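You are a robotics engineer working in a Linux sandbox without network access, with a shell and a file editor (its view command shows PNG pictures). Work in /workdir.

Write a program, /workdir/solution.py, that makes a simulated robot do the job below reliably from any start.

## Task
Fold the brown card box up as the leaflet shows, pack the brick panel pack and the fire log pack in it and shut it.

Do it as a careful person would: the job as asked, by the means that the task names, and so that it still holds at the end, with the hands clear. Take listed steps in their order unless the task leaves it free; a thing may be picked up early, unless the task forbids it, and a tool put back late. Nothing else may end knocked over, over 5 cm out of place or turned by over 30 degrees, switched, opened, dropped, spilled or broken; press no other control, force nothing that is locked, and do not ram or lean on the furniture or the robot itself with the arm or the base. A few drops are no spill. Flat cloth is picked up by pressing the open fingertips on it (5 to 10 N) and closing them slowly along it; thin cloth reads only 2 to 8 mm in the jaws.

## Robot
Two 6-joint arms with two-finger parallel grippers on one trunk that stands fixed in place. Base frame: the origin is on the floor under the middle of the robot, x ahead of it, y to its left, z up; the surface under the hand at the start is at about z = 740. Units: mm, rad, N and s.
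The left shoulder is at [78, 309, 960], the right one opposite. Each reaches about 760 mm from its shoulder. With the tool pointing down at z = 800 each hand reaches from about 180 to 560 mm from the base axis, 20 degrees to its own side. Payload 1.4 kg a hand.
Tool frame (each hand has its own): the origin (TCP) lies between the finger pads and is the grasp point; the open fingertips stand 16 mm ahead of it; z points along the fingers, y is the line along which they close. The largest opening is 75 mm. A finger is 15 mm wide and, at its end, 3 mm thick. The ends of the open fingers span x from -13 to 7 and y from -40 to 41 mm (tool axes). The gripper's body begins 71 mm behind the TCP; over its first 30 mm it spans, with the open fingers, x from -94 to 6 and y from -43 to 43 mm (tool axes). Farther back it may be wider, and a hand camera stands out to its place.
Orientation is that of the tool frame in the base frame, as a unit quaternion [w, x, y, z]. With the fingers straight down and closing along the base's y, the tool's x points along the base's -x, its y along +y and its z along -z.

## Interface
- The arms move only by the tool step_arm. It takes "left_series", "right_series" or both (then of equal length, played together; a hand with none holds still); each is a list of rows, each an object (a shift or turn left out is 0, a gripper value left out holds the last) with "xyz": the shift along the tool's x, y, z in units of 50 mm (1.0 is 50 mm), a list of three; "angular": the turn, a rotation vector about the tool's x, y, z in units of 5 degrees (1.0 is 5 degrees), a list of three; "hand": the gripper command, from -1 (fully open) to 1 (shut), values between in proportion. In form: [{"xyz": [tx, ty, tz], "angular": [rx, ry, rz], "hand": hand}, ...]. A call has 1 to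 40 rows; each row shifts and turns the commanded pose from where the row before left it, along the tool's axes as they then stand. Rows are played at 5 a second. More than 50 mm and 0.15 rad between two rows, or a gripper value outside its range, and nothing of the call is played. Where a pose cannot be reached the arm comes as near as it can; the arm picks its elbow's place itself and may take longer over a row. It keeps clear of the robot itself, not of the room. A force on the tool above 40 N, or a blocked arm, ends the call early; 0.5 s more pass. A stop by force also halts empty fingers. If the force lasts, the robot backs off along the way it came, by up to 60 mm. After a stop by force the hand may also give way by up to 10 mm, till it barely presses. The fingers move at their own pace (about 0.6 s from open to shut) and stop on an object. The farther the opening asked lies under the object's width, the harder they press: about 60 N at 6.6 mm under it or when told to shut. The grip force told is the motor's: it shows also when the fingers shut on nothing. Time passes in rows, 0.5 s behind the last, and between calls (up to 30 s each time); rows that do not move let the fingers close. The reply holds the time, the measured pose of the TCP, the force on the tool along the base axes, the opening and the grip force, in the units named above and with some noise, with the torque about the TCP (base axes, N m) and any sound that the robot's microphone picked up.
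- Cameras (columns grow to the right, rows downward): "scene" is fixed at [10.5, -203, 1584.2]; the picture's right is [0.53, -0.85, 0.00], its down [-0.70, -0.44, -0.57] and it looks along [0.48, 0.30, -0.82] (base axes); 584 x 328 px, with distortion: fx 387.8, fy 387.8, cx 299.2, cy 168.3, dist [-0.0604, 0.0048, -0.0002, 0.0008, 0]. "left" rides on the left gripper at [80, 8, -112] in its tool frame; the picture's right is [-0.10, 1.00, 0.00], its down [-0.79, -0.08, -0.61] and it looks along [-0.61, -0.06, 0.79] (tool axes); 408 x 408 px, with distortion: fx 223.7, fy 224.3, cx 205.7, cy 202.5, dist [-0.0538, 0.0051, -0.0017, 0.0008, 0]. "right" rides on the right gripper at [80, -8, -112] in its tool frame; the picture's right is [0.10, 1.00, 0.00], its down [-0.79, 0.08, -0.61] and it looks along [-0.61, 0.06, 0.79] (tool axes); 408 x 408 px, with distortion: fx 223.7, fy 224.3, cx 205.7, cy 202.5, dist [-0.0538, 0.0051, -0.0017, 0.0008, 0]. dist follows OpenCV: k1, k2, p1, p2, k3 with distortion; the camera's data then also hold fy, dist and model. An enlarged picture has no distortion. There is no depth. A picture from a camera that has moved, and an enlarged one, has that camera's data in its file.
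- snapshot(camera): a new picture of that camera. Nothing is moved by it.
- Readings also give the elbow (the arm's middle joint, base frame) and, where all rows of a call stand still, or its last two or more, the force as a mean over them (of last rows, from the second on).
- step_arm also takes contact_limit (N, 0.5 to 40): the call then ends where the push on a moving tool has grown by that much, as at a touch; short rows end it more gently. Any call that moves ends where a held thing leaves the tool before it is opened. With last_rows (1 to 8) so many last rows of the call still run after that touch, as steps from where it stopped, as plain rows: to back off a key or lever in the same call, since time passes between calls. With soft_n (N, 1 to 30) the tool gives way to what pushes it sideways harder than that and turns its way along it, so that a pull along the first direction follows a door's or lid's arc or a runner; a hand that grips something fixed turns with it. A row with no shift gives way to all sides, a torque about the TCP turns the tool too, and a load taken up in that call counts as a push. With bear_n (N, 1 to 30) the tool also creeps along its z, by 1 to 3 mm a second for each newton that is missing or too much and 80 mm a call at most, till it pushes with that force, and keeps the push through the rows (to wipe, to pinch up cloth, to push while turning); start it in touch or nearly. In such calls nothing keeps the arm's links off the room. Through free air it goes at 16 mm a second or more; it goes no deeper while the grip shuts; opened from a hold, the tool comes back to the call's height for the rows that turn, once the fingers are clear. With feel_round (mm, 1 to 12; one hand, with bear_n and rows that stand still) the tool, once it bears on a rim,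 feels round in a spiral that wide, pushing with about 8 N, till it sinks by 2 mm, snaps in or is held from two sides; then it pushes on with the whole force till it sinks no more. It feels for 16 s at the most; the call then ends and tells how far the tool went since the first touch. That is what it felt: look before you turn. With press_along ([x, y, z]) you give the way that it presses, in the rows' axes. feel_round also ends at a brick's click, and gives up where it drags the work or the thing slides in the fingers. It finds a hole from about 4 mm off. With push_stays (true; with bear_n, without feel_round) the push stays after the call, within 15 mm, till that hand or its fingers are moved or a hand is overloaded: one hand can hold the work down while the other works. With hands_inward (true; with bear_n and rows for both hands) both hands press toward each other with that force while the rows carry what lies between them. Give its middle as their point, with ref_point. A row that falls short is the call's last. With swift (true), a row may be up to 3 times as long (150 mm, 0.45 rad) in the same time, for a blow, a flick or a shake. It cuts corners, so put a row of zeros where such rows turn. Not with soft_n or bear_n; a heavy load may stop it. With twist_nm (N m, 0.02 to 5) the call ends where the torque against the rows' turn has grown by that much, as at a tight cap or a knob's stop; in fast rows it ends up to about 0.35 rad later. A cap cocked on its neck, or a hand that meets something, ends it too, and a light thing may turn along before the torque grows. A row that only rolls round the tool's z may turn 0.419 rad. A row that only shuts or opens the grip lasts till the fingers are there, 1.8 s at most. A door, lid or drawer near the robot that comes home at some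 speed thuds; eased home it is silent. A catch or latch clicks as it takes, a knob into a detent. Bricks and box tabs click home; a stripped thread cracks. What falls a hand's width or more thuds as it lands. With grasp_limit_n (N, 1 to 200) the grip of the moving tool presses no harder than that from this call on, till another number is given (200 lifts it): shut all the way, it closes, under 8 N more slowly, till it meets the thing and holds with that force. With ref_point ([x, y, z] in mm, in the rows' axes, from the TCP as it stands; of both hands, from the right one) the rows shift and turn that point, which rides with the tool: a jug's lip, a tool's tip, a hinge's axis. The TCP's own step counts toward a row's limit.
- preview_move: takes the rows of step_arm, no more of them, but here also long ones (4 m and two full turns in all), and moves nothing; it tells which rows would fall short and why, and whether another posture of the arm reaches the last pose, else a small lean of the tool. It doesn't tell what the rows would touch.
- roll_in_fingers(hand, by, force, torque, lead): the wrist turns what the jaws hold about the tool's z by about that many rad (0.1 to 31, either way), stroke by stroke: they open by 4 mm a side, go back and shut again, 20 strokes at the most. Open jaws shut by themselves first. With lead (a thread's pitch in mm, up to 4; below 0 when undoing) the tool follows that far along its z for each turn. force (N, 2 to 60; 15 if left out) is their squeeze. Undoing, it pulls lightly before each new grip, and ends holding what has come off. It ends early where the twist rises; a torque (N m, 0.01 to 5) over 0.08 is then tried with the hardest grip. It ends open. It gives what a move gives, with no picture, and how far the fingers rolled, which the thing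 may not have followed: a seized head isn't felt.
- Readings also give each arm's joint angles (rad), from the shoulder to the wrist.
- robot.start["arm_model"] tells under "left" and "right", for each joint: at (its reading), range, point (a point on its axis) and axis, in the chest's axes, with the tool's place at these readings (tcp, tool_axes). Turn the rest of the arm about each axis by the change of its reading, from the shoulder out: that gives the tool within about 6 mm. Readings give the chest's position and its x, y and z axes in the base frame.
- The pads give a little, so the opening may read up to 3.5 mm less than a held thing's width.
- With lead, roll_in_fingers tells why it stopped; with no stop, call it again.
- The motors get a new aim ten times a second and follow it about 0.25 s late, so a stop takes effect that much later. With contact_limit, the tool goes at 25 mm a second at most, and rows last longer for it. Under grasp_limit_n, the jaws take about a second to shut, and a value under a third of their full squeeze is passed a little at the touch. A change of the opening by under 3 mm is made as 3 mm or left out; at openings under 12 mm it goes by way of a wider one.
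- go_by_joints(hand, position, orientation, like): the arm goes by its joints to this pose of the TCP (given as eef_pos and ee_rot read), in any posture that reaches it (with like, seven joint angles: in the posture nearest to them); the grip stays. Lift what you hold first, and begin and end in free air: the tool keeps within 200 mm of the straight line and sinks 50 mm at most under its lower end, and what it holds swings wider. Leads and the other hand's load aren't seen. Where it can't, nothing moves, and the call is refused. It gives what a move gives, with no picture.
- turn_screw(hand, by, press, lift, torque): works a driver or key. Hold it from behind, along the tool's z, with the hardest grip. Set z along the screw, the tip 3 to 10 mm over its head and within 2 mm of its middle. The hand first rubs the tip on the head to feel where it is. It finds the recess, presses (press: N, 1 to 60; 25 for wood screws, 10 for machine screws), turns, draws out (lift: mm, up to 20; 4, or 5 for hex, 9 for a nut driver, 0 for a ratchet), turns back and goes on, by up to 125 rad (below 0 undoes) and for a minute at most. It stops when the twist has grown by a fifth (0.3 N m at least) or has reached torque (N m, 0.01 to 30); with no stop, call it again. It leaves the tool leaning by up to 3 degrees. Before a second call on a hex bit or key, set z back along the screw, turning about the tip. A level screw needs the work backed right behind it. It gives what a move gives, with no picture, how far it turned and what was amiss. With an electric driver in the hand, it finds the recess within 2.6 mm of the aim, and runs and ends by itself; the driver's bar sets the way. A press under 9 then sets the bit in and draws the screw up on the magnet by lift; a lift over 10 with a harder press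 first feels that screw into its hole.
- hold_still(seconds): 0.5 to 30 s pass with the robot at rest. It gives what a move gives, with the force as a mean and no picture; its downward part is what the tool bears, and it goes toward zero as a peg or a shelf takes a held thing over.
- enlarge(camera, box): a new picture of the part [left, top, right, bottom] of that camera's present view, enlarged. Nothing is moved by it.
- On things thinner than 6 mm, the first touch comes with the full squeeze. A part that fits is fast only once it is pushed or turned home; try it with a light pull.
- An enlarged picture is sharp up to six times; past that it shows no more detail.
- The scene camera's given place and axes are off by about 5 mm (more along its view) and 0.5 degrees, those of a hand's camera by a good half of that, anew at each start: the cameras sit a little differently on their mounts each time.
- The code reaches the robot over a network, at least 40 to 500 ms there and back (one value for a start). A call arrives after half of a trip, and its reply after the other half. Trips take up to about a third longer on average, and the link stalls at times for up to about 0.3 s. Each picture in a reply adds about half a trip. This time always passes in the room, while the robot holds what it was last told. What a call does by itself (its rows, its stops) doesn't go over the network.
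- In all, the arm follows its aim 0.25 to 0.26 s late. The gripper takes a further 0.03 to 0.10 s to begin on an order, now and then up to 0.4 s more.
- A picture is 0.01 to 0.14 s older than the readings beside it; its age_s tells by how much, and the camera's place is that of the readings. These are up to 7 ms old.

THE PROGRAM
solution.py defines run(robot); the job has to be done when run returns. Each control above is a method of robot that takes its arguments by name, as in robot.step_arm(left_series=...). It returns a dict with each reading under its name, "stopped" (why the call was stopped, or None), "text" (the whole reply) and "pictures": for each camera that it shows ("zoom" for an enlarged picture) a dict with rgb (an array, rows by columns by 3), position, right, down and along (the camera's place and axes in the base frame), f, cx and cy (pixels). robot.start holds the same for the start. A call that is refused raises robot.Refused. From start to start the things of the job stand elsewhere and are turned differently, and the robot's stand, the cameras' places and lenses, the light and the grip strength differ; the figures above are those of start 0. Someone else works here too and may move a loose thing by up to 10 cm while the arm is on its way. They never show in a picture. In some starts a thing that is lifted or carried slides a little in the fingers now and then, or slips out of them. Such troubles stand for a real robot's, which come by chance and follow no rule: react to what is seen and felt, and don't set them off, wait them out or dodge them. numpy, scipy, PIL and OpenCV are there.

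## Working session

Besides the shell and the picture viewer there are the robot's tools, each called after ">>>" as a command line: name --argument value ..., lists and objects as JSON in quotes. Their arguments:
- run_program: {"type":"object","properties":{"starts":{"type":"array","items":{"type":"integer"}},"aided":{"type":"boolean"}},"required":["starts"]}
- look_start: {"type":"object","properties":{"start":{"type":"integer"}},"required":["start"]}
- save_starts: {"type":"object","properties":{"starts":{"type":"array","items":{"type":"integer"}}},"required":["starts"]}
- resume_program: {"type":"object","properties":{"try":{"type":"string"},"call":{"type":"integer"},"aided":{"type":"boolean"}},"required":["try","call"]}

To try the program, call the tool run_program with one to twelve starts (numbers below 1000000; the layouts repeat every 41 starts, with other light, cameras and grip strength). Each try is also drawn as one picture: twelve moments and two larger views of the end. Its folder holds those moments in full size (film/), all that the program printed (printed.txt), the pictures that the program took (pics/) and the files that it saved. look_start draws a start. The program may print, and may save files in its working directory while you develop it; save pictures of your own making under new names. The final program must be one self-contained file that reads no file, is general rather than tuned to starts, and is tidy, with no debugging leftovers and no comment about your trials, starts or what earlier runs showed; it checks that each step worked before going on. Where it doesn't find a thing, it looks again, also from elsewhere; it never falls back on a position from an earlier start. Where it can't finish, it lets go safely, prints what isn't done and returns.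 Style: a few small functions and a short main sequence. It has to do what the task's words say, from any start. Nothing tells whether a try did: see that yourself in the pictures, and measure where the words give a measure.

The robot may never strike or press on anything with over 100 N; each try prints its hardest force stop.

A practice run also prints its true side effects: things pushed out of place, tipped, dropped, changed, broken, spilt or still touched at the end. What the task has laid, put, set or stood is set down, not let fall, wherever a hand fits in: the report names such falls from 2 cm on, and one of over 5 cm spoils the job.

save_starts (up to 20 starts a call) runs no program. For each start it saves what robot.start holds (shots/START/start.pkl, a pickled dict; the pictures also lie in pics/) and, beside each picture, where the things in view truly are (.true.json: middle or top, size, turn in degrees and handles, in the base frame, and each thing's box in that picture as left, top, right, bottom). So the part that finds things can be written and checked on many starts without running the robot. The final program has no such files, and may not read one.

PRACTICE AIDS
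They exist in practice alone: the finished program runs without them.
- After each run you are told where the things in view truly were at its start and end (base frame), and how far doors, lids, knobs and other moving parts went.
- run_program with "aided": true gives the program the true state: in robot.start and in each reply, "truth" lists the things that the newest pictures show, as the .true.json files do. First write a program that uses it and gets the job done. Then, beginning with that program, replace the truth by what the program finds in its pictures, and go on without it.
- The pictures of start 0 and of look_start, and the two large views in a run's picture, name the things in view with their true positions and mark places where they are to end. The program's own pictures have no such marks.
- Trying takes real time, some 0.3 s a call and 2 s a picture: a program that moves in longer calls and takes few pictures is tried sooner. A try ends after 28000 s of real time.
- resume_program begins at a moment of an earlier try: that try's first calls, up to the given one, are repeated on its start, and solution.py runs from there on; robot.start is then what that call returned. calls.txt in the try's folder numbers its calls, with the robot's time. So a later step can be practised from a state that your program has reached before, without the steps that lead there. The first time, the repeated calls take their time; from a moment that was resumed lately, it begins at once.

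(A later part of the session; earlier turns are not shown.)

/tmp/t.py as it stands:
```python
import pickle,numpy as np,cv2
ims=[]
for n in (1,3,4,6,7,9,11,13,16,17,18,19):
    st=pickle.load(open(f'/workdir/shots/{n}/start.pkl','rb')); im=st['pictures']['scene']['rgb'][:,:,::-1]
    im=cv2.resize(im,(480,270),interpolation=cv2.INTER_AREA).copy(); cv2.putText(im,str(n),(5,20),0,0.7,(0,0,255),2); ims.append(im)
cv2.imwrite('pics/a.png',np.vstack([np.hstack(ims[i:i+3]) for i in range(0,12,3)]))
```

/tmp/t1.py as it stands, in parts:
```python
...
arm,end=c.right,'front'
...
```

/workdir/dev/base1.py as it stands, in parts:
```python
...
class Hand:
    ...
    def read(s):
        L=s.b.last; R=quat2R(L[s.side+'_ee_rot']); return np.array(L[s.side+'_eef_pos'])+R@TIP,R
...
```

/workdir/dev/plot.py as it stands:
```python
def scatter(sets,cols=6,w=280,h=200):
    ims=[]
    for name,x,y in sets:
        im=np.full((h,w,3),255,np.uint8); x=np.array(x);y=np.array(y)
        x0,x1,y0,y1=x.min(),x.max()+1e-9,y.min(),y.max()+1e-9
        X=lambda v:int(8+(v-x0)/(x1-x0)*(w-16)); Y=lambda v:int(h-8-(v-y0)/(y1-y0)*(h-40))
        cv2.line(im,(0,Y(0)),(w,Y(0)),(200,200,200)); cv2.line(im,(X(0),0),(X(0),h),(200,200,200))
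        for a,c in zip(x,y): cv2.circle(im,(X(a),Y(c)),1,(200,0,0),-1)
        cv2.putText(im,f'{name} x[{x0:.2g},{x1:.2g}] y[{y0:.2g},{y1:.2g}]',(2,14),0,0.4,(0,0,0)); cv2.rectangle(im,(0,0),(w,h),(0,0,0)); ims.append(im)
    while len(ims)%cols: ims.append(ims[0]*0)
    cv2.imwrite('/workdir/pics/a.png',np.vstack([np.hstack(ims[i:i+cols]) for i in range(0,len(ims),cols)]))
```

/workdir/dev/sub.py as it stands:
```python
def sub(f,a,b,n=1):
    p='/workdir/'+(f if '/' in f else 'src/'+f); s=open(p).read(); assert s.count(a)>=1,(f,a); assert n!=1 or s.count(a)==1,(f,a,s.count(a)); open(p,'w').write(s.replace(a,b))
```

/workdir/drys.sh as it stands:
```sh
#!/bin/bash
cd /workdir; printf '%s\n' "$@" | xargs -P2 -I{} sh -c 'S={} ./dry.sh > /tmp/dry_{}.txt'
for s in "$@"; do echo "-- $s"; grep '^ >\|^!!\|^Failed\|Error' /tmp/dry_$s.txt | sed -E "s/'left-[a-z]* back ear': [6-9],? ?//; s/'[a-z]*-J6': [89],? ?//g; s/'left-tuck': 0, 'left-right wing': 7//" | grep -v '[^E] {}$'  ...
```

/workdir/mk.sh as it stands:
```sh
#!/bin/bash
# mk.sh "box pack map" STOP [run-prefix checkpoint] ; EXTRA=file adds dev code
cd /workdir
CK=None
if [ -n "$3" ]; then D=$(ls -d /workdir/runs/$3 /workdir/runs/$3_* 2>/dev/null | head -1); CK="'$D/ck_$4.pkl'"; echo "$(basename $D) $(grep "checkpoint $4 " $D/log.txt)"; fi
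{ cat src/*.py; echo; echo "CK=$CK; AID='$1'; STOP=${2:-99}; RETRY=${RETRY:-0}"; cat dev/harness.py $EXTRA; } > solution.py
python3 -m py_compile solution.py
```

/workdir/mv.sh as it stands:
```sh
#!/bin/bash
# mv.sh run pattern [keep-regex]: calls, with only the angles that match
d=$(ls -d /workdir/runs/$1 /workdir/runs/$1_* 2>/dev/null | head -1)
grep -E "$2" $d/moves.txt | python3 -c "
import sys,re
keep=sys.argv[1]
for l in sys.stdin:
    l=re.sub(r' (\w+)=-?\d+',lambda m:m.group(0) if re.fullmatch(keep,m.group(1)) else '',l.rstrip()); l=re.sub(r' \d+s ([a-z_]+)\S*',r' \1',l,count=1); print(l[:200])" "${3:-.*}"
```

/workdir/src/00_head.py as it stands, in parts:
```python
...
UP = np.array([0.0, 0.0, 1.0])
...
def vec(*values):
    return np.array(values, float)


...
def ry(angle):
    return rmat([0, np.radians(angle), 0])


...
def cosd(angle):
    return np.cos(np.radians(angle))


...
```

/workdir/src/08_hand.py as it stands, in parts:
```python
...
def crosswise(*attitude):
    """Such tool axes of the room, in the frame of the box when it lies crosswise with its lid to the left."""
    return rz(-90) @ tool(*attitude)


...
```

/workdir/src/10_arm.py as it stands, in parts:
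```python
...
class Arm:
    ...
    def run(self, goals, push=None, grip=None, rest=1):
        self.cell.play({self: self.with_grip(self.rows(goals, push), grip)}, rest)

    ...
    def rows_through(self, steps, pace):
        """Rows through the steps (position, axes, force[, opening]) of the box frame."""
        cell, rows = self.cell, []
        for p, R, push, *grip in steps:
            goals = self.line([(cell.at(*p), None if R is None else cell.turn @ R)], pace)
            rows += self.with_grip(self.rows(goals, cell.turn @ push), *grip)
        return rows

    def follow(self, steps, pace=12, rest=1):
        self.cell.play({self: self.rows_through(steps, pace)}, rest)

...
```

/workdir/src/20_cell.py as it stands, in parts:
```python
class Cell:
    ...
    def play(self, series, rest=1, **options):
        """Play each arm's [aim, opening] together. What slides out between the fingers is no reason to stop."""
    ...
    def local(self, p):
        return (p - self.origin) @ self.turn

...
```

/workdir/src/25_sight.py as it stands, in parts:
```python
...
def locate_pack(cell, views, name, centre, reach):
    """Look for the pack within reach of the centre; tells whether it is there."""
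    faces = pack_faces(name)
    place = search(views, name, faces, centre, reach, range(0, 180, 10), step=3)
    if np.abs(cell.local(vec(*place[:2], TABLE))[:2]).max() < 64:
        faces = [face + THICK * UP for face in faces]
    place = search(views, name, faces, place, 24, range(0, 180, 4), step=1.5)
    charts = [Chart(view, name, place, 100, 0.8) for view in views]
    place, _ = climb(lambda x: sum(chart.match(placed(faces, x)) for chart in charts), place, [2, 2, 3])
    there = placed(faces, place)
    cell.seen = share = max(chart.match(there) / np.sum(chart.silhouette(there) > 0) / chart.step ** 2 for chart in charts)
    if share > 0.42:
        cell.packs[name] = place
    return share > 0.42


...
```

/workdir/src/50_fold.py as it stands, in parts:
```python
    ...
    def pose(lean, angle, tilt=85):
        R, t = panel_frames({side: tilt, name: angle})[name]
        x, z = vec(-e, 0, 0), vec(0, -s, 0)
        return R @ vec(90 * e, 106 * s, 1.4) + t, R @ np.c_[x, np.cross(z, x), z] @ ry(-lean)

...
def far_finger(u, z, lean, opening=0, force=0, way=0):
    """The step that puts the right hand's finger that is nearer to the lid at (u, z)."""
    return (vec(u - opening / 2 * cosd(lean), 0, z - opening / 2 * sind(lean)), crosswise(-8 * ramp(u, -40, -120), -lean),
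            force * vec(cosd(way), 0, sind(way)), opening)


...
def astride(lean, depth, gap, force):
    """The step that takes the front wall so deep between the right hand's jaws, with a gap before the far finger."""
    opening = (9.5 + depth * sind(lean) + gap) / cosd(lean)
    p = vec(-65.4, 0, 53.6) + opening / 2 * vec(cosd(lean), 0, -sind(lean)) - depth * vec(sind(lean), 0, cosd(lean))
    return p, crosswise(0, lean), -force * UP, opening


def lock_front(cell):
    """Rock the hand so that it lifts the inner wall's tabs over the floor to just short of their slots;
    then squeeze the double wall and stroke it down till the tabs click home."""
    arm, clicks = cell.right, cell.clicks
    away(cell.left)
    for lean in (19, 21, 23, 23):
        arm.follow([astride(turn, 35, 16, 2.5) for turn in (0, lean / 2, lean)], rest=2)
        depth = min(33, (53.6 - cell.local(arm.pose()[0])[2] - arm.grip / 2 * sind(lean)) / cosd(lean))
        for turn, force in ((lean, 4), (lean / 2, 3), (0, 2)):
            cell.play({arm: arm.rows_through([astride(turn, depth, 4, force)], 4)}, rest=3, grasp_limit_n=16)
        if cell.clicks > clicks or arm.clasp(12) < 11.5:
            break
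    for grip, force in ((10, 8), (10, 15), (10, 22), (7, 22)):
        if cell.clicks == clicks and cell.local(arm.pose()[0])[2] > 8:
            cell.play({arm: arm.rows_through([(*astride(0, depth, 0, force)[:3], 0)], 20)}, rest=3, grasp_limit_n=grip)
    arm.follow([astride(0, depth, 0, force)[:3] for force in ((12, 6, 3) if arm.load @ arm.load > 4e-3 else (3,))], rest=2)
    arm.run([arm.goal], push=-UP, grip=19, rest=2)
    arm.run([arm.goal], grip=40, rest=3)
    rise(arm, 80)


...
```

>>> resume_program --try "067_start1" --call 433 --aided true

```text
start 1: the program ran to its end; ended at 961 s after 59 calls; force stops 0; side effects: none; picture: runs/068_start1/film.png
truly, at the start (base frame, mm): brown card box middle [319.0, 97.0, 741.0], turned -76.0 degrees; brick panel pack middle [478.0, -90.0, 748.0], turned 90.0 degrees; brown card box inside top [321.0, 98.0, 743.0], turned -76.0 degrees; fire log pack middle [566.0, -95.0, 748.0], turned 38.0 degrees; brown card box left side middle [295.0, 197.0, 741.0], turned to -0.0 degrees (shut 90.0, open 0.0); brown card box left back ear middle [381.0, 218.0, 741.0], turned to 0.0 degrees (shut 90.0, open 0.0); brown card box back wall middle [406.0, 119.0, 741.0], turned to -0.0 degrees (shut 90.0, open 0.0); brown card box left front ear middle [207.0, 175.0, 741.0], turned to -0.0 degrees (shut 90.0, open 0.0); brown card box left lid wing middle [469.0, 228.0, 741.0], turned to 0.0 degrees (shut 90.0, open 0.0); stair tread middle [434.0, -642.0, 773.0], turned -94.0 degrees; brown card box lid middle [488.0, 139.0, 741.0], turned to -0.0 degrees (shut 90.0, open 0.0); brown card box front wall middle [232.0, 76.0, 741.0], turned to -0.0 degrees (shut 90.0, open 0.0); stair tread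 middle [433.0, -320.0, 773.0], turned 96.0 degrees; stair floor board middle [525.0, -480.0, 771.0], turned -90.0 degrees; stair tread middle [500.0, -638.0, 773.0], turned -85.0 degrees; brown card box wall top middle [204.0, 69.0, 741.0], turned to -0.0 degrees (shut 90.0, open 0.0)
truly, at the end (base frame, mm): brown card box middle [333.0, 23.0, 742.0], turned 0.0 degrees; brick panel pack middle [327.0, -387.0, 748.0], turned 48.0 degrees; brown card box inside top [333.0, 25.0, 743.0], turned 0.0 degrees; fire log pack middle [294.0, -280.0, 748.0], turned 19.0 degrees; brass tie rod middle [457.0, -210.0, 836.0], turned 90.0 degrees; brown card box wall top middle [333.0, -38.0, 792.0], turned to 91.1 degrees (shut 90.0, open 0.0); brown card box front wall middle [333.0, -41.0, 767.0], turned to 89.4 degrees (shut 90.0, open 0.0); brown card box inner wall middle [333.0, -34.0, 767.0], turned to 88.1 degrees (shut 90.0, open 0.0); brown card box lid middle [333.0, 198.0, 742.0], turned to 0.1 degrees (shut 90.0, open 0.0); brown card box lid flap middle [333.0, 277.0, 742.0], turned to 0.0 degrees (shut 90.0, open 0.0); brown card box left lid wing middle [243.0, 200.0, 742.0], turned to 0.1 degrees (shut 90.0, open 0.0); brown card box left back ear middle [285.0, 88.0, 767.0], turned to 82.8 degrees (shut 90.0, open 0.0); brown card box right back ear middle [382.0, 88.0, 767.0], turned to 82.1 degrees (shut 90.0, open 0.0); brown card box right lid wing middle [424.0, 200.0, 742.0], turned to 0.1 degrees (shut 90.0, open 0.0); brown card box back wall middle [333.0, 113.0, 742.0], turned to -0.0 degrees (shut 90.0, open 0.0); brown card box left side middle [257.0, 23.0, 767.0], turned to 89.3 degrees (shut 90.0, open 0.0)
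truly, parts that move: brown card box left side turns from 90 (shut) to 0 (open) degrees: -0 at the start, -0 to 146 on the way, 89.3 at the end; brown card box left back ear turns from 90 (shut) to 0 (open) degrees: 0 at the start, -27.3 to 140.8 on the way, 82.8 at the end; brown card box back wall turns from 90 (shut) to 0 (open) degrees: -0 at the start, -1.1 to 1.1 on the way, -0 at the end; brown card box left front ear turns from 90 (shut) to 0 (open) degrees: -0 at the start, -27.3 to 149.6 on the way, 89.6 at the end; brown card box left lid wing turns from 90 (shut) to 0 (open) degrees: 0 at the start, 0 to 0.1 on the way, 0.1 at the end; brown card box lid turns from 90 (shut) to 0 (open) degrees: -0 at the start, -0.2 to 0.9 on the way, 0.1 at the end; brown card box front wall turns from 90 (shut) to 0 (open) degrees: -0 at the start, -0 to 90.7 on the way, 89.4 at the end; brown card box wall top turns from 90 (shut) to 0 (open) degrees: -0 at the start, -0 to 98.4 on the way, 91.1 at the end
```

```bash
cd /workdir && ./mv.sh 068_start1 'lock_front|level_front' 'front|top|inner' | grep -v 'travel\|settle' | cut -c1-130
```

```text
#456 lock_front R[-56. -2.3 16.1] e[2.4 -2.3 1.9] w39.4 box(337,26;91) front=90 inner=58 top=98
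#457 lock_front R[-56.2 -2.4 16.6] e[7.9 -2.4 -1.7] w32.8 box(337,28;91) front=90 inner=68 top=91
#458 lock_front R[-55.3 -3.5 18.4] e[6.1 -3.5 -1.1] w24.2 box(337,28;91) front=90 inner=74 top=87
#459 lock_front R[-56.5 -3.8 20.3] e[2.1 -3.8 -0.3] w16.0 box(337,28;91) front=89 inner=90 top=79
#460 clasp R[-56.5 -3.8 20.3] e[2.1 -3.8 -0.3] w16.0 box(337,28;91) front=89 inner=90 top=79
#461 lock_front R[-50.9 -2.4 10.9] e[8. -2.4 -2.7] w39.4 box(338,34;90 tilt1) front=88 inner=78 top=81
#462 lock_front R[-55.2 -3.5 8.5] e[9.3 -3.5 -9.5] w28.1 box(338,36;90) front=90 inner=100 top=72
#463 lock_front R[-59.4 -1.1 8.4] e[2.3 -1.1 -11.] w19.1 box(336,32;90 tilt1) front=90 inner=102 top=77 stopped in row 5 (right ha
#464 lock_front R[-64. -1.9 10.4] e[-2.3 -1.9 -8.9] w19.1 box(335,26;90) front=90 inner=100 top=79
#465 lock_front R[-63. -1.2 15.3] e[-4.3 -1.2 -5.3] w11.7 box(333,23;90) front=90 inner=99 top=80 heard: click, click
#466 lock_front R[-64.2 -2.1 13.5] e[-3.5 -2.1 -7.1] w11.7 box(333,23;90) front=90 inner=99 top=80
#467 lock_front R[-64.5 0.6 17.1] e[-3.9 0.6 -3.5] w18.7 box(333,23;90) front=90 inner=99 top=80
#468 lock_front R[-64.6 0.7 18.3] e[-3.9 0.7 -2.3] w39.8 box(333,23;90) front=90 inner=99 top=80
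#469 rise R[-63.1 -1.2 80.1] e[-2.5 -1.2 0.1] w39.8 box(333,23;90) front=90 inner=99 top=80
#478 go R[-59. -1.5 60.4] e[-1.5 -1.5 -0.6] w10.5 box(333,23;90) front=90 inner=99 top=80
#482 level_front R[-57.1 0.4 54.9] e[0.4 0.4 1.9] w0.0 box(333,23;90) front=90 inner=98 top=81
#483 level_front R[-56.1 1.4 52.8] e[1.4 1.4 -0.2] w0.0 box(333,23;90) front=90 inner=96 top=83
#484 level_front R[-55.5 1.2 51.2] e[2. 1.1 -1.8] w0.0 box(333,23;90) front=90 inner=89 top=90
#485 level_front R[-55.2 2.3 50.1] e[2.3 2.3 -2.9] w0.0 box(333,23;90) front=90 inner=88 top=91
#486 level_front R[-56.6 -0.6 64.5] e[0.9 -0.6 -2.5] w0.0 box(333,23;90) front=89 inner=88 top=91
```

```bash
cd /workdir && cat > /tmp/e.py <<'EOF'
exec(open('dev/sub.py').read())
s=open('src/50_fold.py').read()
a=s.index("    for grip, force in ((10, 8)"); b=s.index("    arm.run([arm.goal], push=-UP, grip=19")
new='''    while cell.clicks == clicks and force < 22 and cell.local(arm.pose()[0])[2] > 8:
        force += 7
        cell.play({arm: arm.rows_through([(*astride(0, depth, 0, force)[:3], 0)], 20)}, rest=3, grasp_limit_n=10)
    arm.follow([astride(0, depth, 0, less)[:3] for less in (force / 2, 1)], rest=2)
'''
open('src/50_fold.py','w').write(s[:a]+new+s[b:])
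EOF
python3 /tmp/e.py; cat off.sh dev/v2.py dev/v3.py; grep -h "pack v" runs/066_start*/log.txt | awk '{print $2,$3,$4,$5}' | tr '\n' ';'
```

```text
#!/bin/bash
# run a script offline with the library
cd /workdir; export OMP_NUM_THREADS=1 OPENBLAS_NUM_THREADS=1; { cat src/*.py; echo; echo "CK=None; AID=str(); STOP=99; RETRY=9"; cat dev/harness.py dev/plot.py; cat "$@"; } > /tmp/off_$$.py; python3 /tmp/off_$$.py; rm /tmp/off_$$.py
import glob
recs=sys.argv[1:] or os.environ['R'].split()
ims=[]
for r in recs:
    run_,n=r.split(':'); f=glob.glob(f'/workdir/runs/{run_}*/v{int(n):03d}_pack.pkl')[0]
    c,views,(name,centre,reach),T=load(f); t=true_state(T)[2][name]
    P=grid(t,62,0.8); inbox=np.abs(c.local(vec(*t[:2],TABLE))[:2]).max()<64; P[...,2]+=PACKS[name][2]+THICK*inbox
    v=max(views,key=lambda v:v.values(np.ones_like(v.light),P).mean()/np.linalg.norm(v.pose[0]-P[70,70]))
    rgb=np.stack([v.values(v.pic['rgb'][...,k].astype(np.float32),P) for k in range(3)],-1).astype(np.uint8)
    L=v.values(v.likeness(name),P); L=np.stack([127+127*L]*3,-1).astype(np.uint8)
    o=((placed(pack_faces(name),t)[0][:,:2]-P[0,0,:2])/0.8).astype(np.int32); cv2.polylines(L,[o],True,(255,0,0))
    im=np.vstack([rgb,L]); im=np.ascontiguousarray(im); cv2.putText(im,r[-6:],(2,12),0,0.4,(0,0,255)); ims.append(im)
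while len(ims)%7: ims.append(ims[0]*0)
cv2.imwrite('/workdir/pics/a.png',np.vstack([np.hstack(ims[i:i+7]) for i in range(0,len(ims),7)])[...,::-1])
import glob
for f in sorted(glob.glob(os.environ.get('G','/workdir/runs/*/v*_pack.pkl'))):
    c,views,(name,centre,reach),T=load(f); t=true_state(T)[2].get(name)
    if t is None: continue
    c.packs.pop(name,None); r=REAL['locate_pack'](c,views,name,centre,reach); p=c.packs.get(name); s=c.seen
    if os.environ.get('NEG',1):
        for v in views:
            o=project(v.pic,np.vstack(placed(pack_faces('fire log pack' ),t))*1.0,v.pose); Q=block((-50,50),(-34,34),(0,20))
            if ((placed([Q],t)[0]-v.pose[0])@v.pose[1])[:,2].min()>10: cv2.fillConvexPoly(v.hidden,cv2.convexHull(project(v.pic,placed([Q],t)[0],v.pose).clip(-999,999).astype(np.int32)),1)
        REAL['locate_pack'](c,views,name,centre,max(reach,150))
    log(f[14:26],f[-12:-9],name[:4],len(views),f'{s:.2f} neg {c.seen:.2f}',None if p is None else np.r_[p[:2]-t[:2],(p[2]-t[2]+90)%180-90])
v4 bric True 0.83;v5 fire True 0.68;v7 bric True 0.70;v8 bric True 0.84;v9 fire True 0.45;v10 fire True 0.50;v4 bric True 0.74;v5 fire True 0.68;v7 bric True 0.58;v8 bric True 0.75;v9 fire True 0.72;v10 fire True 0.79;v4 bric True 0.68;v5 fire True 0.65;v7 fire True 0.44;v8 fire True 0.43;v9 bric True 0.80;v10 bric True 0.87;v38 bric True 0.88;v40 bric True 0.88;v41 fire True 0.84;v43 fire True 0.66;
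```

```bash
cd /workdir && R="066_start1/:9 066_start1/:10 066_start2:7 066_start2:8 066_start2:41 066_start17:9 066_start2:43" ; R="066_start1:9 066_start1:10 066_start2:7 066_start2:8 066_start2:41 066_start17:9 066_start2:43"; sed -i "s#runs/{run_}\*/#runs/{run_}/#" dev/v2.py; R="$R" ./off.sh dev/v2.py; G='/workdir/runs/066*/v*_pack.pkl' ./off.sh dev/v3.py | grep fire
```

```text
066_start1/v 005 fire 4 0.68 neg 0.00 [-4.   3.  -1.8]
066_start1/v 009 fire 1 0.45 neg 0.00 [-5.5  3.   5. ]
066_start1/v 010 fire 1 0.50 neg 0.00 [-5.5  3.  -1.5]
066_start17/ 005 fire 4 0.68 neg 0.00 [ 6.5 -4.5  4. ]
066_start17/ 009 fire 1 0.72 neg 0.00 [ 3.  -3.5 -2. ]
066_start17/ 010 fire 1 0.79 neg 0.00 [ 3.2 -3.8 -0.5]
066_start2/v 005 fire 4 0.65 neg 0.00 [4.  5.2 2.2]
066_start2/v 007 fire 1 0.44 neg 0.00 [ 1.   4.2 -1.5]
066_start2/v 008 fire 1 0.43 neg 0.01 [1.5 3.  1. ]
066_start2/v 041 fire 1 0.84 neg 0.00 [4.  2.  2.1]
066_start2/v 043 fire 1 0.66 neg 0.01 [-2.   4.5 -1. ]
```

View /workdir/pics/a.png

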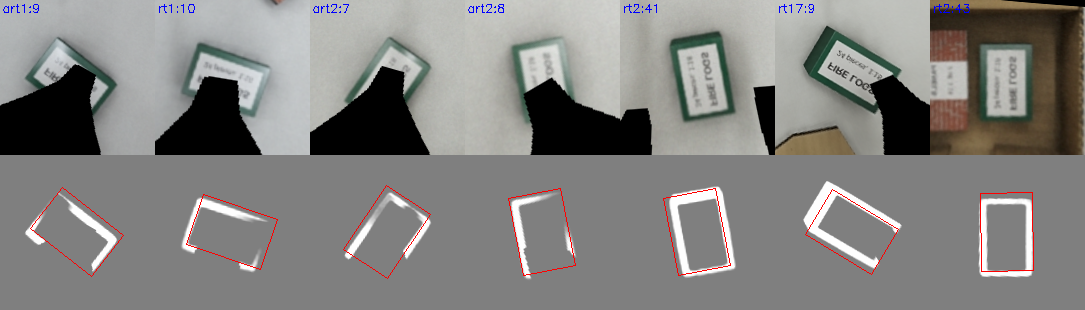

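```bash
cd /workdir && cat > /tmp/e.py <<'EOF'
exec(open('dev/sub.py').read())
sub('25_sight.py','''    if share > 0.42:
        cell.packs[name] = place
    return share > 0.42
''','''    if found := share > (0.42 if name == 'brick panel pack' else 0.2):
        cell.packs[name] = place
    return found
''')
EOF
python3 /tmp/e.py; ./mk.sh "box pack map" 99; ./drys.sh 17 3 | grep -v ": 9}"; RETRY=12 ./mk.sh "" 99
```

```text
-- 17
 > lock_front {'right-right side': 0}
 > DONE {}
-- 3
 > lock_front {'right-right side': 0}
 > DONE {}
```

```bash
cd /workdir && cat > /tmp/e.py <<'EOF'
exec(open('dev/sub.py').read())
sub('50_fold.py',"return (vec(u - opening / 2 * cosd(lean), 0, z -","return (vec(u - opening / 2 * cosd(lean), 12, z -")
sub('50_fold.py',"p = vec(-65.4, 0, 53.6) + opening","p = vec(-65.4, 12, 53.6) + opening")
EOF
python3 /tmp/e.py; ./mk.sh "box pack map" 10; ./drys.sh 17 9 | grep -v ": 9}"; RETRY=12 ./mk.sh "" 99
```

```text
-- 17
 > lock_front {'right-right side': 2}
-- 9
 > calibrate {'hands': 21} (array([380.9, 96.1, 810.]), ['run', 'travel', 'looks_at_blank', 'calibrate', 'g'])
 > lock_front {'hands': 23, 'right-right side': 2} (array([318. , -27.2, 763.1]), ['run', 'travel', 'post', 'away', 'lock_front'])
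```

```bash
cd /workdir && cat > /tmp/e.py <<'EOF'
exec(open('dev/sub.py').read())
sub('50_fold.py',"return p, crosswise(0, lean), -force * UP, opening","return p, crosswise(0, lean) @ ry(5), -force * UP, opening")
EOF
python3 /tmp/e.py; echo "log(crosswise(0,0)@ry(5)*100, crosswise(-5,0)*100)" > /tmp/t.py; ./off.sh /tmp/t.py
```

```text
[[ -0.  100.   -0. ]
 [ 99.6   0.    8.7]
 [  8.7   0.  -99.6]] [[ -0.  100.    0. ]
 [ 99.6   0.   -8.7]
 [ -8.7   0.  -99.6]]
```

```bash
cd /workdir && sed -i 's/crosswise(0, lean) @ ry(5)/crosswise(0, lean) @ ry(-5)/' src/50_fold.py; ./mk.sh "box pack map" 10; ./drys.sh 17 9 | grep -v ": 9}"; RETRY=12 ./mk.sh "" 99
```

```text
-- 17
-- 9
 > calibrate {'hands': 21} (array([380.9, 96.1, 810.]), ['run', 'travel', 'looks_at_blank', 'calibrate', 'g'])
 > lock_front {'hands': 23} (array([318. , -27.2, 763.1]), ['run', 'travel', 'post', 'away', 'lock_front'])
```

>>> run_program --starts '[17,3,4,5,6]' --aided true

```text
start 17: the program ran to its end; ended at 1958 s after 951 calls; force stops 0; side effects: none; picture: runs/069_start17/film.png
truly, at the start (base frame, mm): brown card box middle [424.0, -33.0, 741.0], turned -100.0 degrees; brick panel pack middle [516.0, -281.0, 748.0], turned -49.0 degrees; brown card box inside top [425.0, -33.0, 743.0], turned -100.0 degrees; fire log pack middle [617.0, -241.0, 748.0], turned 31.0 degrees; brown card box left front ear middle [353.0, 83.0, 741.0], turned to -0.0 degrees (shut 90.0, open 0.0); stair tread middle [582.0, -470.0, 773.0], turned 96.0 degrees; brown card box left side middle [441.0, 67.0, 741.0], turned to -0.0 degrees (shut 90.0, open 0.0); brass tie rod middle [605.0, -359.0, 836.0], turned 90.0 degrees; stair tread middle [583.0, -793.0, 773.0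], turned -94.0 degrees
truly, at the end (base frame, mm): brown card box middle [371.0, -131.0, 742.0], turned 0.0 degrees; brick panel pack middle [343.0, -128.0, 751.0], turned 89.0 degrees; brown card box inside top [371.0, -130.0, 743.0], turned 0.0 degrees; fire log pack middle [404.0, -129.0, 752.0], turned 90.0 degrees; brown card box wall top middle [371.0, -192.0, 793.0], turned to 90.5 degrees (shut 90.0, open 0.0); brown card box left side middle [295.0, -131.0, 767.0], turned to 90.8 degrees (shut 90.0, open 0.0); brown card box inner wall middle [371.0, -189.0, 767.0], turned to 88.7 degrees (shut 90.0, open 0.0); brown card box front wall middle [371.0, -196.0, 767.0], turned to 89.4 degrees (shut 90.0, open 0.0); brown card box lid flap middle [371.0, 115.0, 758.0], turned to 51.3 degrees (shut 90.0, open 0.0); brown card box left back ear middle [323.0, -68.0, 767.0], turned to 85.2 degrees (shut 90.0, open 0.0); brown card box left lid wing middle [298.0, 46.0, 760.0], turned to 87.2 degrees (shut 90.0, open 0.0); brown card box right side middle [448.0, -131.0, 767.0], turned to 89.9 degrees (shut 90.0, open 0.0); brown card box right back ear middle [419.0, -73.0, 767.0], turned to 93.9 degrees (shut 90.0, open 0.0); brown card box lid middle [371.0, 43.0, 742.0], turned to 0.0 degrees (shut 90.0, open 0.0); brown card box back wall middle [371.0, -42.0, 742.0], turned to -0.0 degrees (shut 90.0, open 0.0); brown card box right lid wing middle [446.0, 46.0, 760.0], turned to 82.9 degrees (shut 90.0, open 0.0)
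truly, parts that move: brown card box left front ear turns from 90 (shut) to 0 (open) degrees: -0 at the start, -27.9 to 150.6 on the way, 89.6 at the end; brown card box left side turns from 90 (shut) to 0 (open) degrees: -0 at the start, -0 to 146.3 on the way, 90.8 at the end; brown card box right front ear turns from 90 (shut) to 0 (open) degrees: -0 at the start, -24.6 to 150.6 on the way, 89.6 at the end; brown card box right side turns from 90 (shut) to 0 (open) degrees: -0 at the start, -0 to 145.1 on the way, 89.9 at the end; brown card box front wall turns from 90 (shut) to 0 (open) degrees: -0 at the start, -23.9 to 90.6 on the way, 89.4 at the end; brown card box wall top turns from 90 (shut) to 0 (open) degrees: -0 at the start, -0 to 98.4 on the way, 90.5 at the end; brown card box inner wall turns from 90 (shut) to 0 (open) degrees: -0 at the start, -0 to 104.4 on the way, 88.7 at the end; brown card box right back ear turns from 90 (shut) to 0 (open) degrees: 0 at the start, -24.6 to 157.9 on the way, 93.9 at the end
the left arm cannot reach [511.  20. 787.]
a move was stopped: out of reach
the left arm cannot reach [504.  18. 788.]
the left arm cannot reach [376.  -9. 913.]
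the left arm cannot reach [377. -10. 913.]
the left arm cannot reach [377. -11. 913.]
the left arm cannot reach [377. -10. 913.]
the left arm cannot reach [377. -11. 913.]

start 3: the program ran to its end; ended at 2051 s after 1119 calls; force stops 0; side effects: none; picture: runs/069_start3/film.png
truly, at the start (base frame, mm): brown card box middle [403.0, 33.0, 741.0], turned -55.0 degrees; brick panel pack middle [519.0, -160.0, 748.0], turned -110.0 degrees; brown card box inside top [405.0, 34.0, 743.0], turned -55.0 degrees; fire log pack middle [631.0, -52.0, 748.0], turned 162.0 degrees; brown card box left side middle [345.0, 117.0, 741.0], turned to -0.0 degrees (shut 90.0, open 0.0); brown card box left front ear middle [271.0, 66.0, 741.0], turned to -0.0 degrees (shut 90.0, open 0.0); brown card box left back ear middle [419.0, 167.0, 741.0], turned to 0.0 degrees (shut 90.0, open 0.0); brass tie rod middle [505.0, -309.0, 836.0], turned 90.0 degrees; brown card box right front ear middle [387.0, -102.0, 741.0], turned to -0.0 degrees (shut 90.0, open 0.0); brown card box inner wall middle [282.0, -51.0, 741.0], turned to -0.0 degrees (shut 90.0, open 0.0); brown card box front wall middle [329.0, -18.0, 741.0], turned to -0.0 degrees (shut 90.0, open 0.0); brown card box wall top middle [306.0, -35.0, 741.0], turned to -0.0 degrees (shut 90.0, open 0.0); brown card box back wall middle [477.0, 84.0, 741.0], turned to -0.0 degrees (shut 90.0, open 0.0); brown card box left lid wing middle [498.0, 208.0, 741.0], turned to 0.0 degrees (shut 90.0, open 0.0); brown card box right side middle [461.0, -52.0, 741.0], turned to -0.0 degrees (shut 90.0, open 0.0); brown card box lid middle [547.0, 131.0, 741.0], turned to -0.0 degrees (shut 90.0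, open 0.0)
truly, at the end (base frame, mm): brown card box inside top [381.0, -64.0, 743.0], turned -1.0 degrees; brown card box wall top middle [380.0, -127.0, 792.0], turned to 91.0 degrees (shut 90.0, open 0.0); brown card box front wall middle [380.0, -130.0, 767.0], turned to 89.4 degrees (shut 90.0, open 0.0); brass tie rod middle [505.0, -309.0, 836.0], turned 90.0 degrees; brown card box lid middle [381.0, -59.0, 789.0], turned to 95.5 degrees (shut 90.0, open 0.0); brown card box inner wall middle [380.0, -123.0, 767.0], turned to 88.2 degrees (shut 90.0, open 0.0); brown card box lid flap middle [380.0, -119.0, 765.0], turned to 84.2 degrees (shut 90.0, open 0.0); brown card box left lid wing middle [308.0, -60.0, 770.0], turned to 89.1 degrees (shut 90.0, open 0.0); brown card box left side middle [304.0, -65.0, 767.0], turned to 89.8 degrees (shut 90.0, open 0.0); brown card box right side middle [457.0, -67.0, 767.0], turned to 89.8 degrees (shut 90.0, open 0.0); brown card box back wall middle [382.0, -1.0, 767.0], turned to 87.7 degrees (shut 90.0, open 0.0); stair tread middle [603.0, -307.0, 773.0], turned 84.0 degrees
truly, parts that move: brown card box left side turns from 90 (shut) to 0 (open) degrees: -0 at the start, -0 to 141.8 on the way, 89.8 at the end; brown card box left front ear turns from 90 (shut) to 0 (open) degrees: -0 at the start, -15.1 to 150.1 on the way, 89.6 at the end; brown card box left back ear turns from 90 (shut) to 0 (open) degrees: 0 at the start, -15 to 151.4 on the way, 89.5 at the end; brown card box right front ear turns from 90 (shut) to 0 (open) degrees: -0 at the start, -20.8 to 149.4 on the way, 89.6 at the end; brown card box inner wall turns from 90 (shut) to 0 (open) degrees: -0 at the start, -0 to 109.8 on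 the way, 88.2 at the end; brown card box front wall turns from 90 (shut) to 0 (open) degrees: -0 at the start, -0 to 90.8 on the way, 89.4 at the end; brown card box wall top turns from 90 (shut) to 0 (open) degrees: -0 at the start, -0 to 98.4 on the way, 91 at the end; brown card box back wall turns from 90 (shut) to 0 (open) degrees: -0 at the start, -2.3 to 90.6 on the way, 87.7 at the end
the left arm cannot reach [524.  14. 809.]
a move was stopped: out of reach
a move was stopped: out of reach

start 4: the program ran to its end; ended at 381 s after 227 calls; force stops 0; side effects: none; picture: runs/069_start4/film.png
truly, at the start (base frame, mm): brown card box middle [333.0, 20.0, 741.0], turned -105.0 degrees; brick panel pack middle [416.0, -205.0, 748.0], turned -81.0 degrees; brown card box inside top [335.0, 19.0, 743.0], turned -105.0 degrees; fire log pack middle [683.0, -135.0, 748.0], turned -118.0 degrees; brass tie rod middle [505.0, -259.0, 836.0], turned 90.0 degrees; brown card box left side middle [359.0, 118.0, 741.0], turned to -0.0 degrees (shut 90.0, open 0.0); brown card box left front ear middle [272.0, 141.0, 741.0], turned to -0.0 degrees (shut 90.0, open 0.0); brown card box front wall middle [246.0, 43.0, 741.0], turned to -0.0 degrees (shut 90.0, open 0.0); brown card box wall top middle [218.0, 50.0, 741.0], turned to -0.0 degrees (shut 90.0, open 0.0); brown card box right back ear middle [393.0, -102.0, 741.0], turned to 0.0 degrees (shut 90.0, open 0.0); brown card box left back ear middle [446.0, 95.0, 741.0], turned to 0.0 degrees (shut 90.0, open 0.0); brown card box inner wall middle [191.0, 58.0, 741.0], turned to -0.0 degrees (shut 90.0, open 0.0); brown card box right lid wing middle [481.0, -114.0, 741.0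], turned to 0.0 degrees (shut 90.0, open 0.0); brown card box back wall middle [420.0, -3.0, 741.0], turned to -0.0 degrees (shut 90.0, open 0.0); brown card box right side middle [307.0, -79.0, 741.0], turned to -0.0 degrees (shut 90.0, open 0.0); brown card box right front ear middle [220.0, -56.0, 741.0], turned to -0.0 degrees (shut 90.0, open 0.0)
truly, at the end (base frame, mm): brown card box middle [333.0, 20.0, 741.0], turned -105.0 degrees; brick panel pack middle [325.0, -432.0, 748.0], turned -122.0 degrees; brown card box inside top [335.0, 19.0, 743.0], turned -105.0 degrees; fire log pack middle [683.0, -135.0, 748.0], turned -118.0 degrees; brass tie rod middle [505.0, -259.0, 836.0], turned 90.0 degrees; stair tread middle [482.0, -370.0, 773.0], turned 96.0 degrees; stair tread middle [546.0, -368.0, 773.0], turned 95.0 degrees; brown card box left front ear middle [272.0, 141.0, 741.0], turned to -0.0 degrees (shut 90.0, open 0.0); brown card box left side middle [359.0, 118.0, 741.0], turned to -0.0 degrees (shut 90.0, open 0.0); brown card box right back ear middle [393.0, -102.0, 741.0], turned to 0.0 degrees (shut 90.0, open 0.0); brown card box right side middle [307.0, -79.0, 741.0], turned to -0.0 degrees (shut 90.0, open 0.0); stair tread middle [611.0, -371.0, 773.0], turned 90.0 degrees; stair tread middle [603.0, -257.0, 773.0], turned 84.0 degrees; brown card box right lid wing middle [481.0, -114.0, 741.0], turned to 0.0 degrees (shut 90.0, open 0.0); brown card box wall top middle [218.0, 50.0, 741.0], turned to -0.0 degrees (shut 90.0, open 0.0); brown card box front wall middle [246.0, 43.0, 741.0], turned to -0.0 degrees (shut 90.0, open 0.0)
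truly, parts that move: brown card box left side turns from 90 (shut) to 0 (open) degrees: -0 at the start, -0 to -0 on the way, -0 at the end; brown card box left front ear turns from 90 (shut) to 0 (open) degrees: -0 at the start, -0 to -0 on the way, -0 at the end; brown card box front wall turns from 90 (shut) to 0 (open) degrees: -0 at the start, -0 to -0 on the way, -0 at the end; brown card box wall top turns from 90 (shut) to 0 (open) degrees: -0 at the start, -0 to -0 on the way, -0 at the end; brown card box right back ear turns from 90 (shut) to 0 (open) degrees: 0 at the start, 0 to 0 on the way, 0 at the end; brown card box left back ear turns from 90 (shut) to 0 (open) degrees: 0 at the start, 0 to 0 on the way, 0 at the end; brown card box inner wall turns from 90 (shut) to 0 (open) degrees: -0 at the start, -0 to -0 on the way, -0 at the end; brown card box right lid wing turns from 90 (shut) to 0 (open) degrees: 0 at the start, 0 to 0 on the way, 0 at the end
there is no way to fetch the fire log pack
there is no way to fetch the fire log pack
there is no way to fetch the fire log pack
there is no way to fetch the fire log pack
there is no way to fetch the fire log pack
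there is no way to fetch the fire log pack

start 5: the program ran to its end; ended at 403 s after 242 calls; force stops 0; side effects: none; picture: runs/069_start5/film.png
truly, at the start (base frame, mm): brown card box middle [456.0, 98.0, 741.0], turned -100.0 degrees; brick panel pack middle [545.0, -227.0, 748.0], turned -37.0 degrees; brown card box inside top [458.0, 98.0, 743.0], turned -100.0 degrees; fire log pack middle [644.0, -159.0, 748.0], turned 82.0 degrees; stair tread middle [532.0, -420.0, 773.0], turned 96.0 degrees; brass tie rod middle [555.0, -309.0, 836.0], turned 90.0 degrees; stair tread middle [533.0, -743.0, 773.0], turned -94.0 degrees; stair tread middle [596.0, -418.0, 773.0], turned 95.0 degrees; brown card box left front ear middle [385.0, 214.0, 741.0], turned to -0.0 degrees (shut 90.0, open 0.0); stair floor board middle [625.0, -580.0, 771.0], turned -90.0 degrees; stair tread middle [600.0, -738.0, 773.0], turned -86.0 degrees; brown card box left side middle [473.0, 199.0, 741.0], turned to -0.0 degrees (shut 90.0, open 0.0); stair tread middle [661.0, -421.0, 773.0], turned 90.0 degrees; stair tread middle [660.0, -740.0, 773.0], turned -93.0 degrees; stair tread middle [653.0, -307.0, 773.0], turned 84.0 degrees; brown card box inner wall middle [311.0, 123.0, 741.0], turned to -0.0 degrees (shut 90.0, open 0.0)
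truly, at the end (base frame, mm): brown card box middle [456.0, 98.0, 741.0], turned -100.0 degrees; brick panel pack middle [324.0, -458.0, 748.0], turned -77.0 degrees; brown card box inside top [458.0, 98.0, 743.0], turned -100.0 degrees; fire log pack middle [644.0, -159.0, 748.0], turned 82.0 degrees; brass tie rod middle [555.0, -309.0, 836.0], turned 90.0 degrees; stair tread middle [532.0, -420.0, 773.0], turned 96.0 degrees; brown card box left front ear middle [385.0, 214.0, 741.0], turned to -0.0 degrees (shut 90.0, open 0.0); brown card box inner wall middle [311.0, 123.0, 741.0], turned to -0.0 degrees (shut 90.0, open 0.0); stair tread middle [596.0, -418.0, 773.0], turned 95.0 degrees; brown card box wall top middle [339.0, 118.0, 741.0], turned to -0.0 degrees (shut 90.0, open 0.0); brown card box left side middle [473.0, 199.0, 741.0], turned to -0.0 degrees (shut 90.0, open 0.0); brown card box front wall middle [367.0, 113.0, 741.0], turned to -0.0 degrees (shut 90.0, open 0.0); stair tread middle [653.0, -307.0, 773.0], turned 84.0 degrees; stair tread middle [661.0, -421.0, 773.0], turned 90.0 degrees; brown card box left back ear middle [561.0, 183.0, 741.0], turned to 0.0 degrees (shut 90.0, open 0.0); brown card box right front ear middle [350.0, 13.0, 741.0], turned to -0.0 degrees (shut 90.0, open 0.0)
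truly, parts that move: brown card box left front ear turns from 90 (shut) to 0 (open) degrees: -0 at the start, -0 to -0 on the way, -0 at the end; brown card box left side turns from 90 (shut) to 0 (open) degrees: -0 at the start, -0 to -0 on the way, -0 at the end; brown card box inner wall turns from 90 (shut) to 0 (open) degrees: -0 at the start, -0 to -0 on the way, -0 at the end; brown card box right front ear turns from 90 (shut) to 0 (open) degrees: -0 at the start, -0 to -0 on the way, -0 at the end; brown card box right side turns from 90 (shut) to 0 (open) degrees: -0 at the start, -0 to -0 on the way, -0 at the end; brown card box right back ear turns from 90 (shut) to 0 (open) degrees: 0 at the start, 0 to 0 on the way, 0 at the end; brown card box front wall turns from 90 (shut) to 0 (open) degrees: -0 at the start, -0 to -0 on the way, -0 at the end; brown card box wall top turns from 90 (shut) to 0 (open) degrees: -0 at the start, -0 to -0 on the way, -0 at the end
there is no way to fetch the fire log pack
there is no way to fetch the fire log pack
there is no way to fetch the fire log pack
there is no way to fetch the fire log pack
there is no way to fetch the fire log pack
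there is no way to fetch the fire log pack

start 6: the program ran to its end; ended at 1985 s after 899 calls; force stops 0; side effects: none; picture: runs/069_start6/film.png
truly, at the start (base frame, mm): brown card box middle [344.0, -49.0, 741.0], turned -55.0 degrees; brick panel pack middle [658.0, -84.0, 748.0], turned 74.0 degrees; brown card box inside top [346.0, -48.0, 743.0], turned -55.0 degrees; fire log pack middle [428.0, -237.0, 748.0], turned 141.0 degrees; brass tie rod middle [505.0, -309.0, 836.0], turned 90.0 degrees; brown card box right front ear middle [330.0, -184.0, 741.0], turned to -0.0 degrees (shut 90.0, open 0.0); brown card box inner wall middle [224.0, -134.0, 741.0], turned to -0.0 degrees (shut 90.0, open 0.0); brown card box wall top middle [248.0, -117.0, 741.0], turned to -0.0 degrees (shut 90.0, open 0.0); brown card box right side middle [403.0, -132.0, 741.0], turned to -0.0 degrees (shut 90.0, open 0.0); brown card box front wall middle [271.0, -101.0, 741.0], turned to -0.0 degrees (shut 90.0, open 0.0); brown card box right back ear middle [476.0, -80.0, 741.0], turned to 0.0 degrees (shut 90.0, open 0.0); brown card box left front ear middle [212.0, -18.0, 741.0], turned to -0.0 degrees (shut 90.0, open 0.0); stair tread middle [482.0, -420.0, 773.0], turned 96.0 degrees; brown card box back wall middle [418.0, 3.0, 741.0], turned to -0.0 degrees (shut 90.0, open 0.0); brown card box left side middle [285.0, 35.0, 741.0], turned to -0.0 degrees (shut 90.0, open 0.0); stair tread middle [603.0, -307.0, 773.0], turned 84.0 degrees
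truly, at the end (base frame, mm): brown card box inside top [369.0, -70.0, 743.0], turned -1.0 degrees; brown card box wall top middle [369.0, -133.0, 792.0], turned to 92.1 degrees (shut 90.0, open 0.0); brown card box lid middle [369.0, -65.0, 789.0], turned to 95.3 degrees (shut 90.0, open 0.0); brown card box front wall middle [369.0, -137.0, 767.0], turned to 89.5 degrees (shut 90.0, open 0.0); brown card box inner wall middle [369.0, -129.0, 767.0], turned to 87.1 degrees (shut 90.0, open 0.0); brown card box lid flap middle [369.0, -125.0, 765.0], turned to 84.3 degrees (shut 90.0, open 0.0); brass tie rod middle [505.0, -309.0, 836.0], turned 90.0 degrees; brown card box left lid wing middle [298.0, -66.0, 770.0], turned to 91.8 degrees (shut 90.0, open 0.0); brown card box left side middle [293.0, -71.0, 767.0], turned to 89.8 degrees (shut 90.0, open 0.0); brown card box right side middle [446.0, -73.0, 767.0], turned to 89.9 degrees (shut 90.0, open 0.0); brown card box back wall middle [370.0, -7.0, 767.0], turned to 87.7 degrees (shut 90.0, open 0.0); stair tread middle [482.0, -420.0, 773.0], turned 96.0 degrees; stair tread middle [603.0, -307.0, 773.0], turned 84.0 degrees
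truly, parts that move: brown card box right front ear turns from 90 (shut) to 0 (open) degrees: -0 at the start, -20.9 to 150.2 on the way, 89.6 at the end; brown card box inner wall turns from 90 (shut) to 0 (open) degrees: -0 at the start, -0 to 108.2 on the way, 87.1 at the end; brown card box wall top turns from 90 (shut) to 0 (open) degrees: -0 at the start, -0 to 98.4 on the way, 92.1 at the end; brown card box right side turns from 90 (shut) to 0 (open) degrees: -0 at the start, -0 to 143.8 on the way, 89.9 at the end; brown card box front wall turns from 90 (shut) to 0 (open) degrees: -0 at the start, -0 to 90.7 on the way, 89.5 at the end; brown card box right back ear turns from 90 (shut) to 0 (open) degrees: 0 at the start, -20.9 to 159.8 on the way, 89.5 at the end; brown card box left front ear turns from 90 (shut) to 0 (open) degrees: -0 at the start, -24.6 to 150.1 on the way, 89.6 at the end; brown card box back wall turns from 90 (shut) to 0 (open) degrees: -0 at the start, -1.6 to 90.7 on the way, 87.7 at the end
the left arm cannot reach [512.  37. 796.]
a move was stopped: out of reach
```

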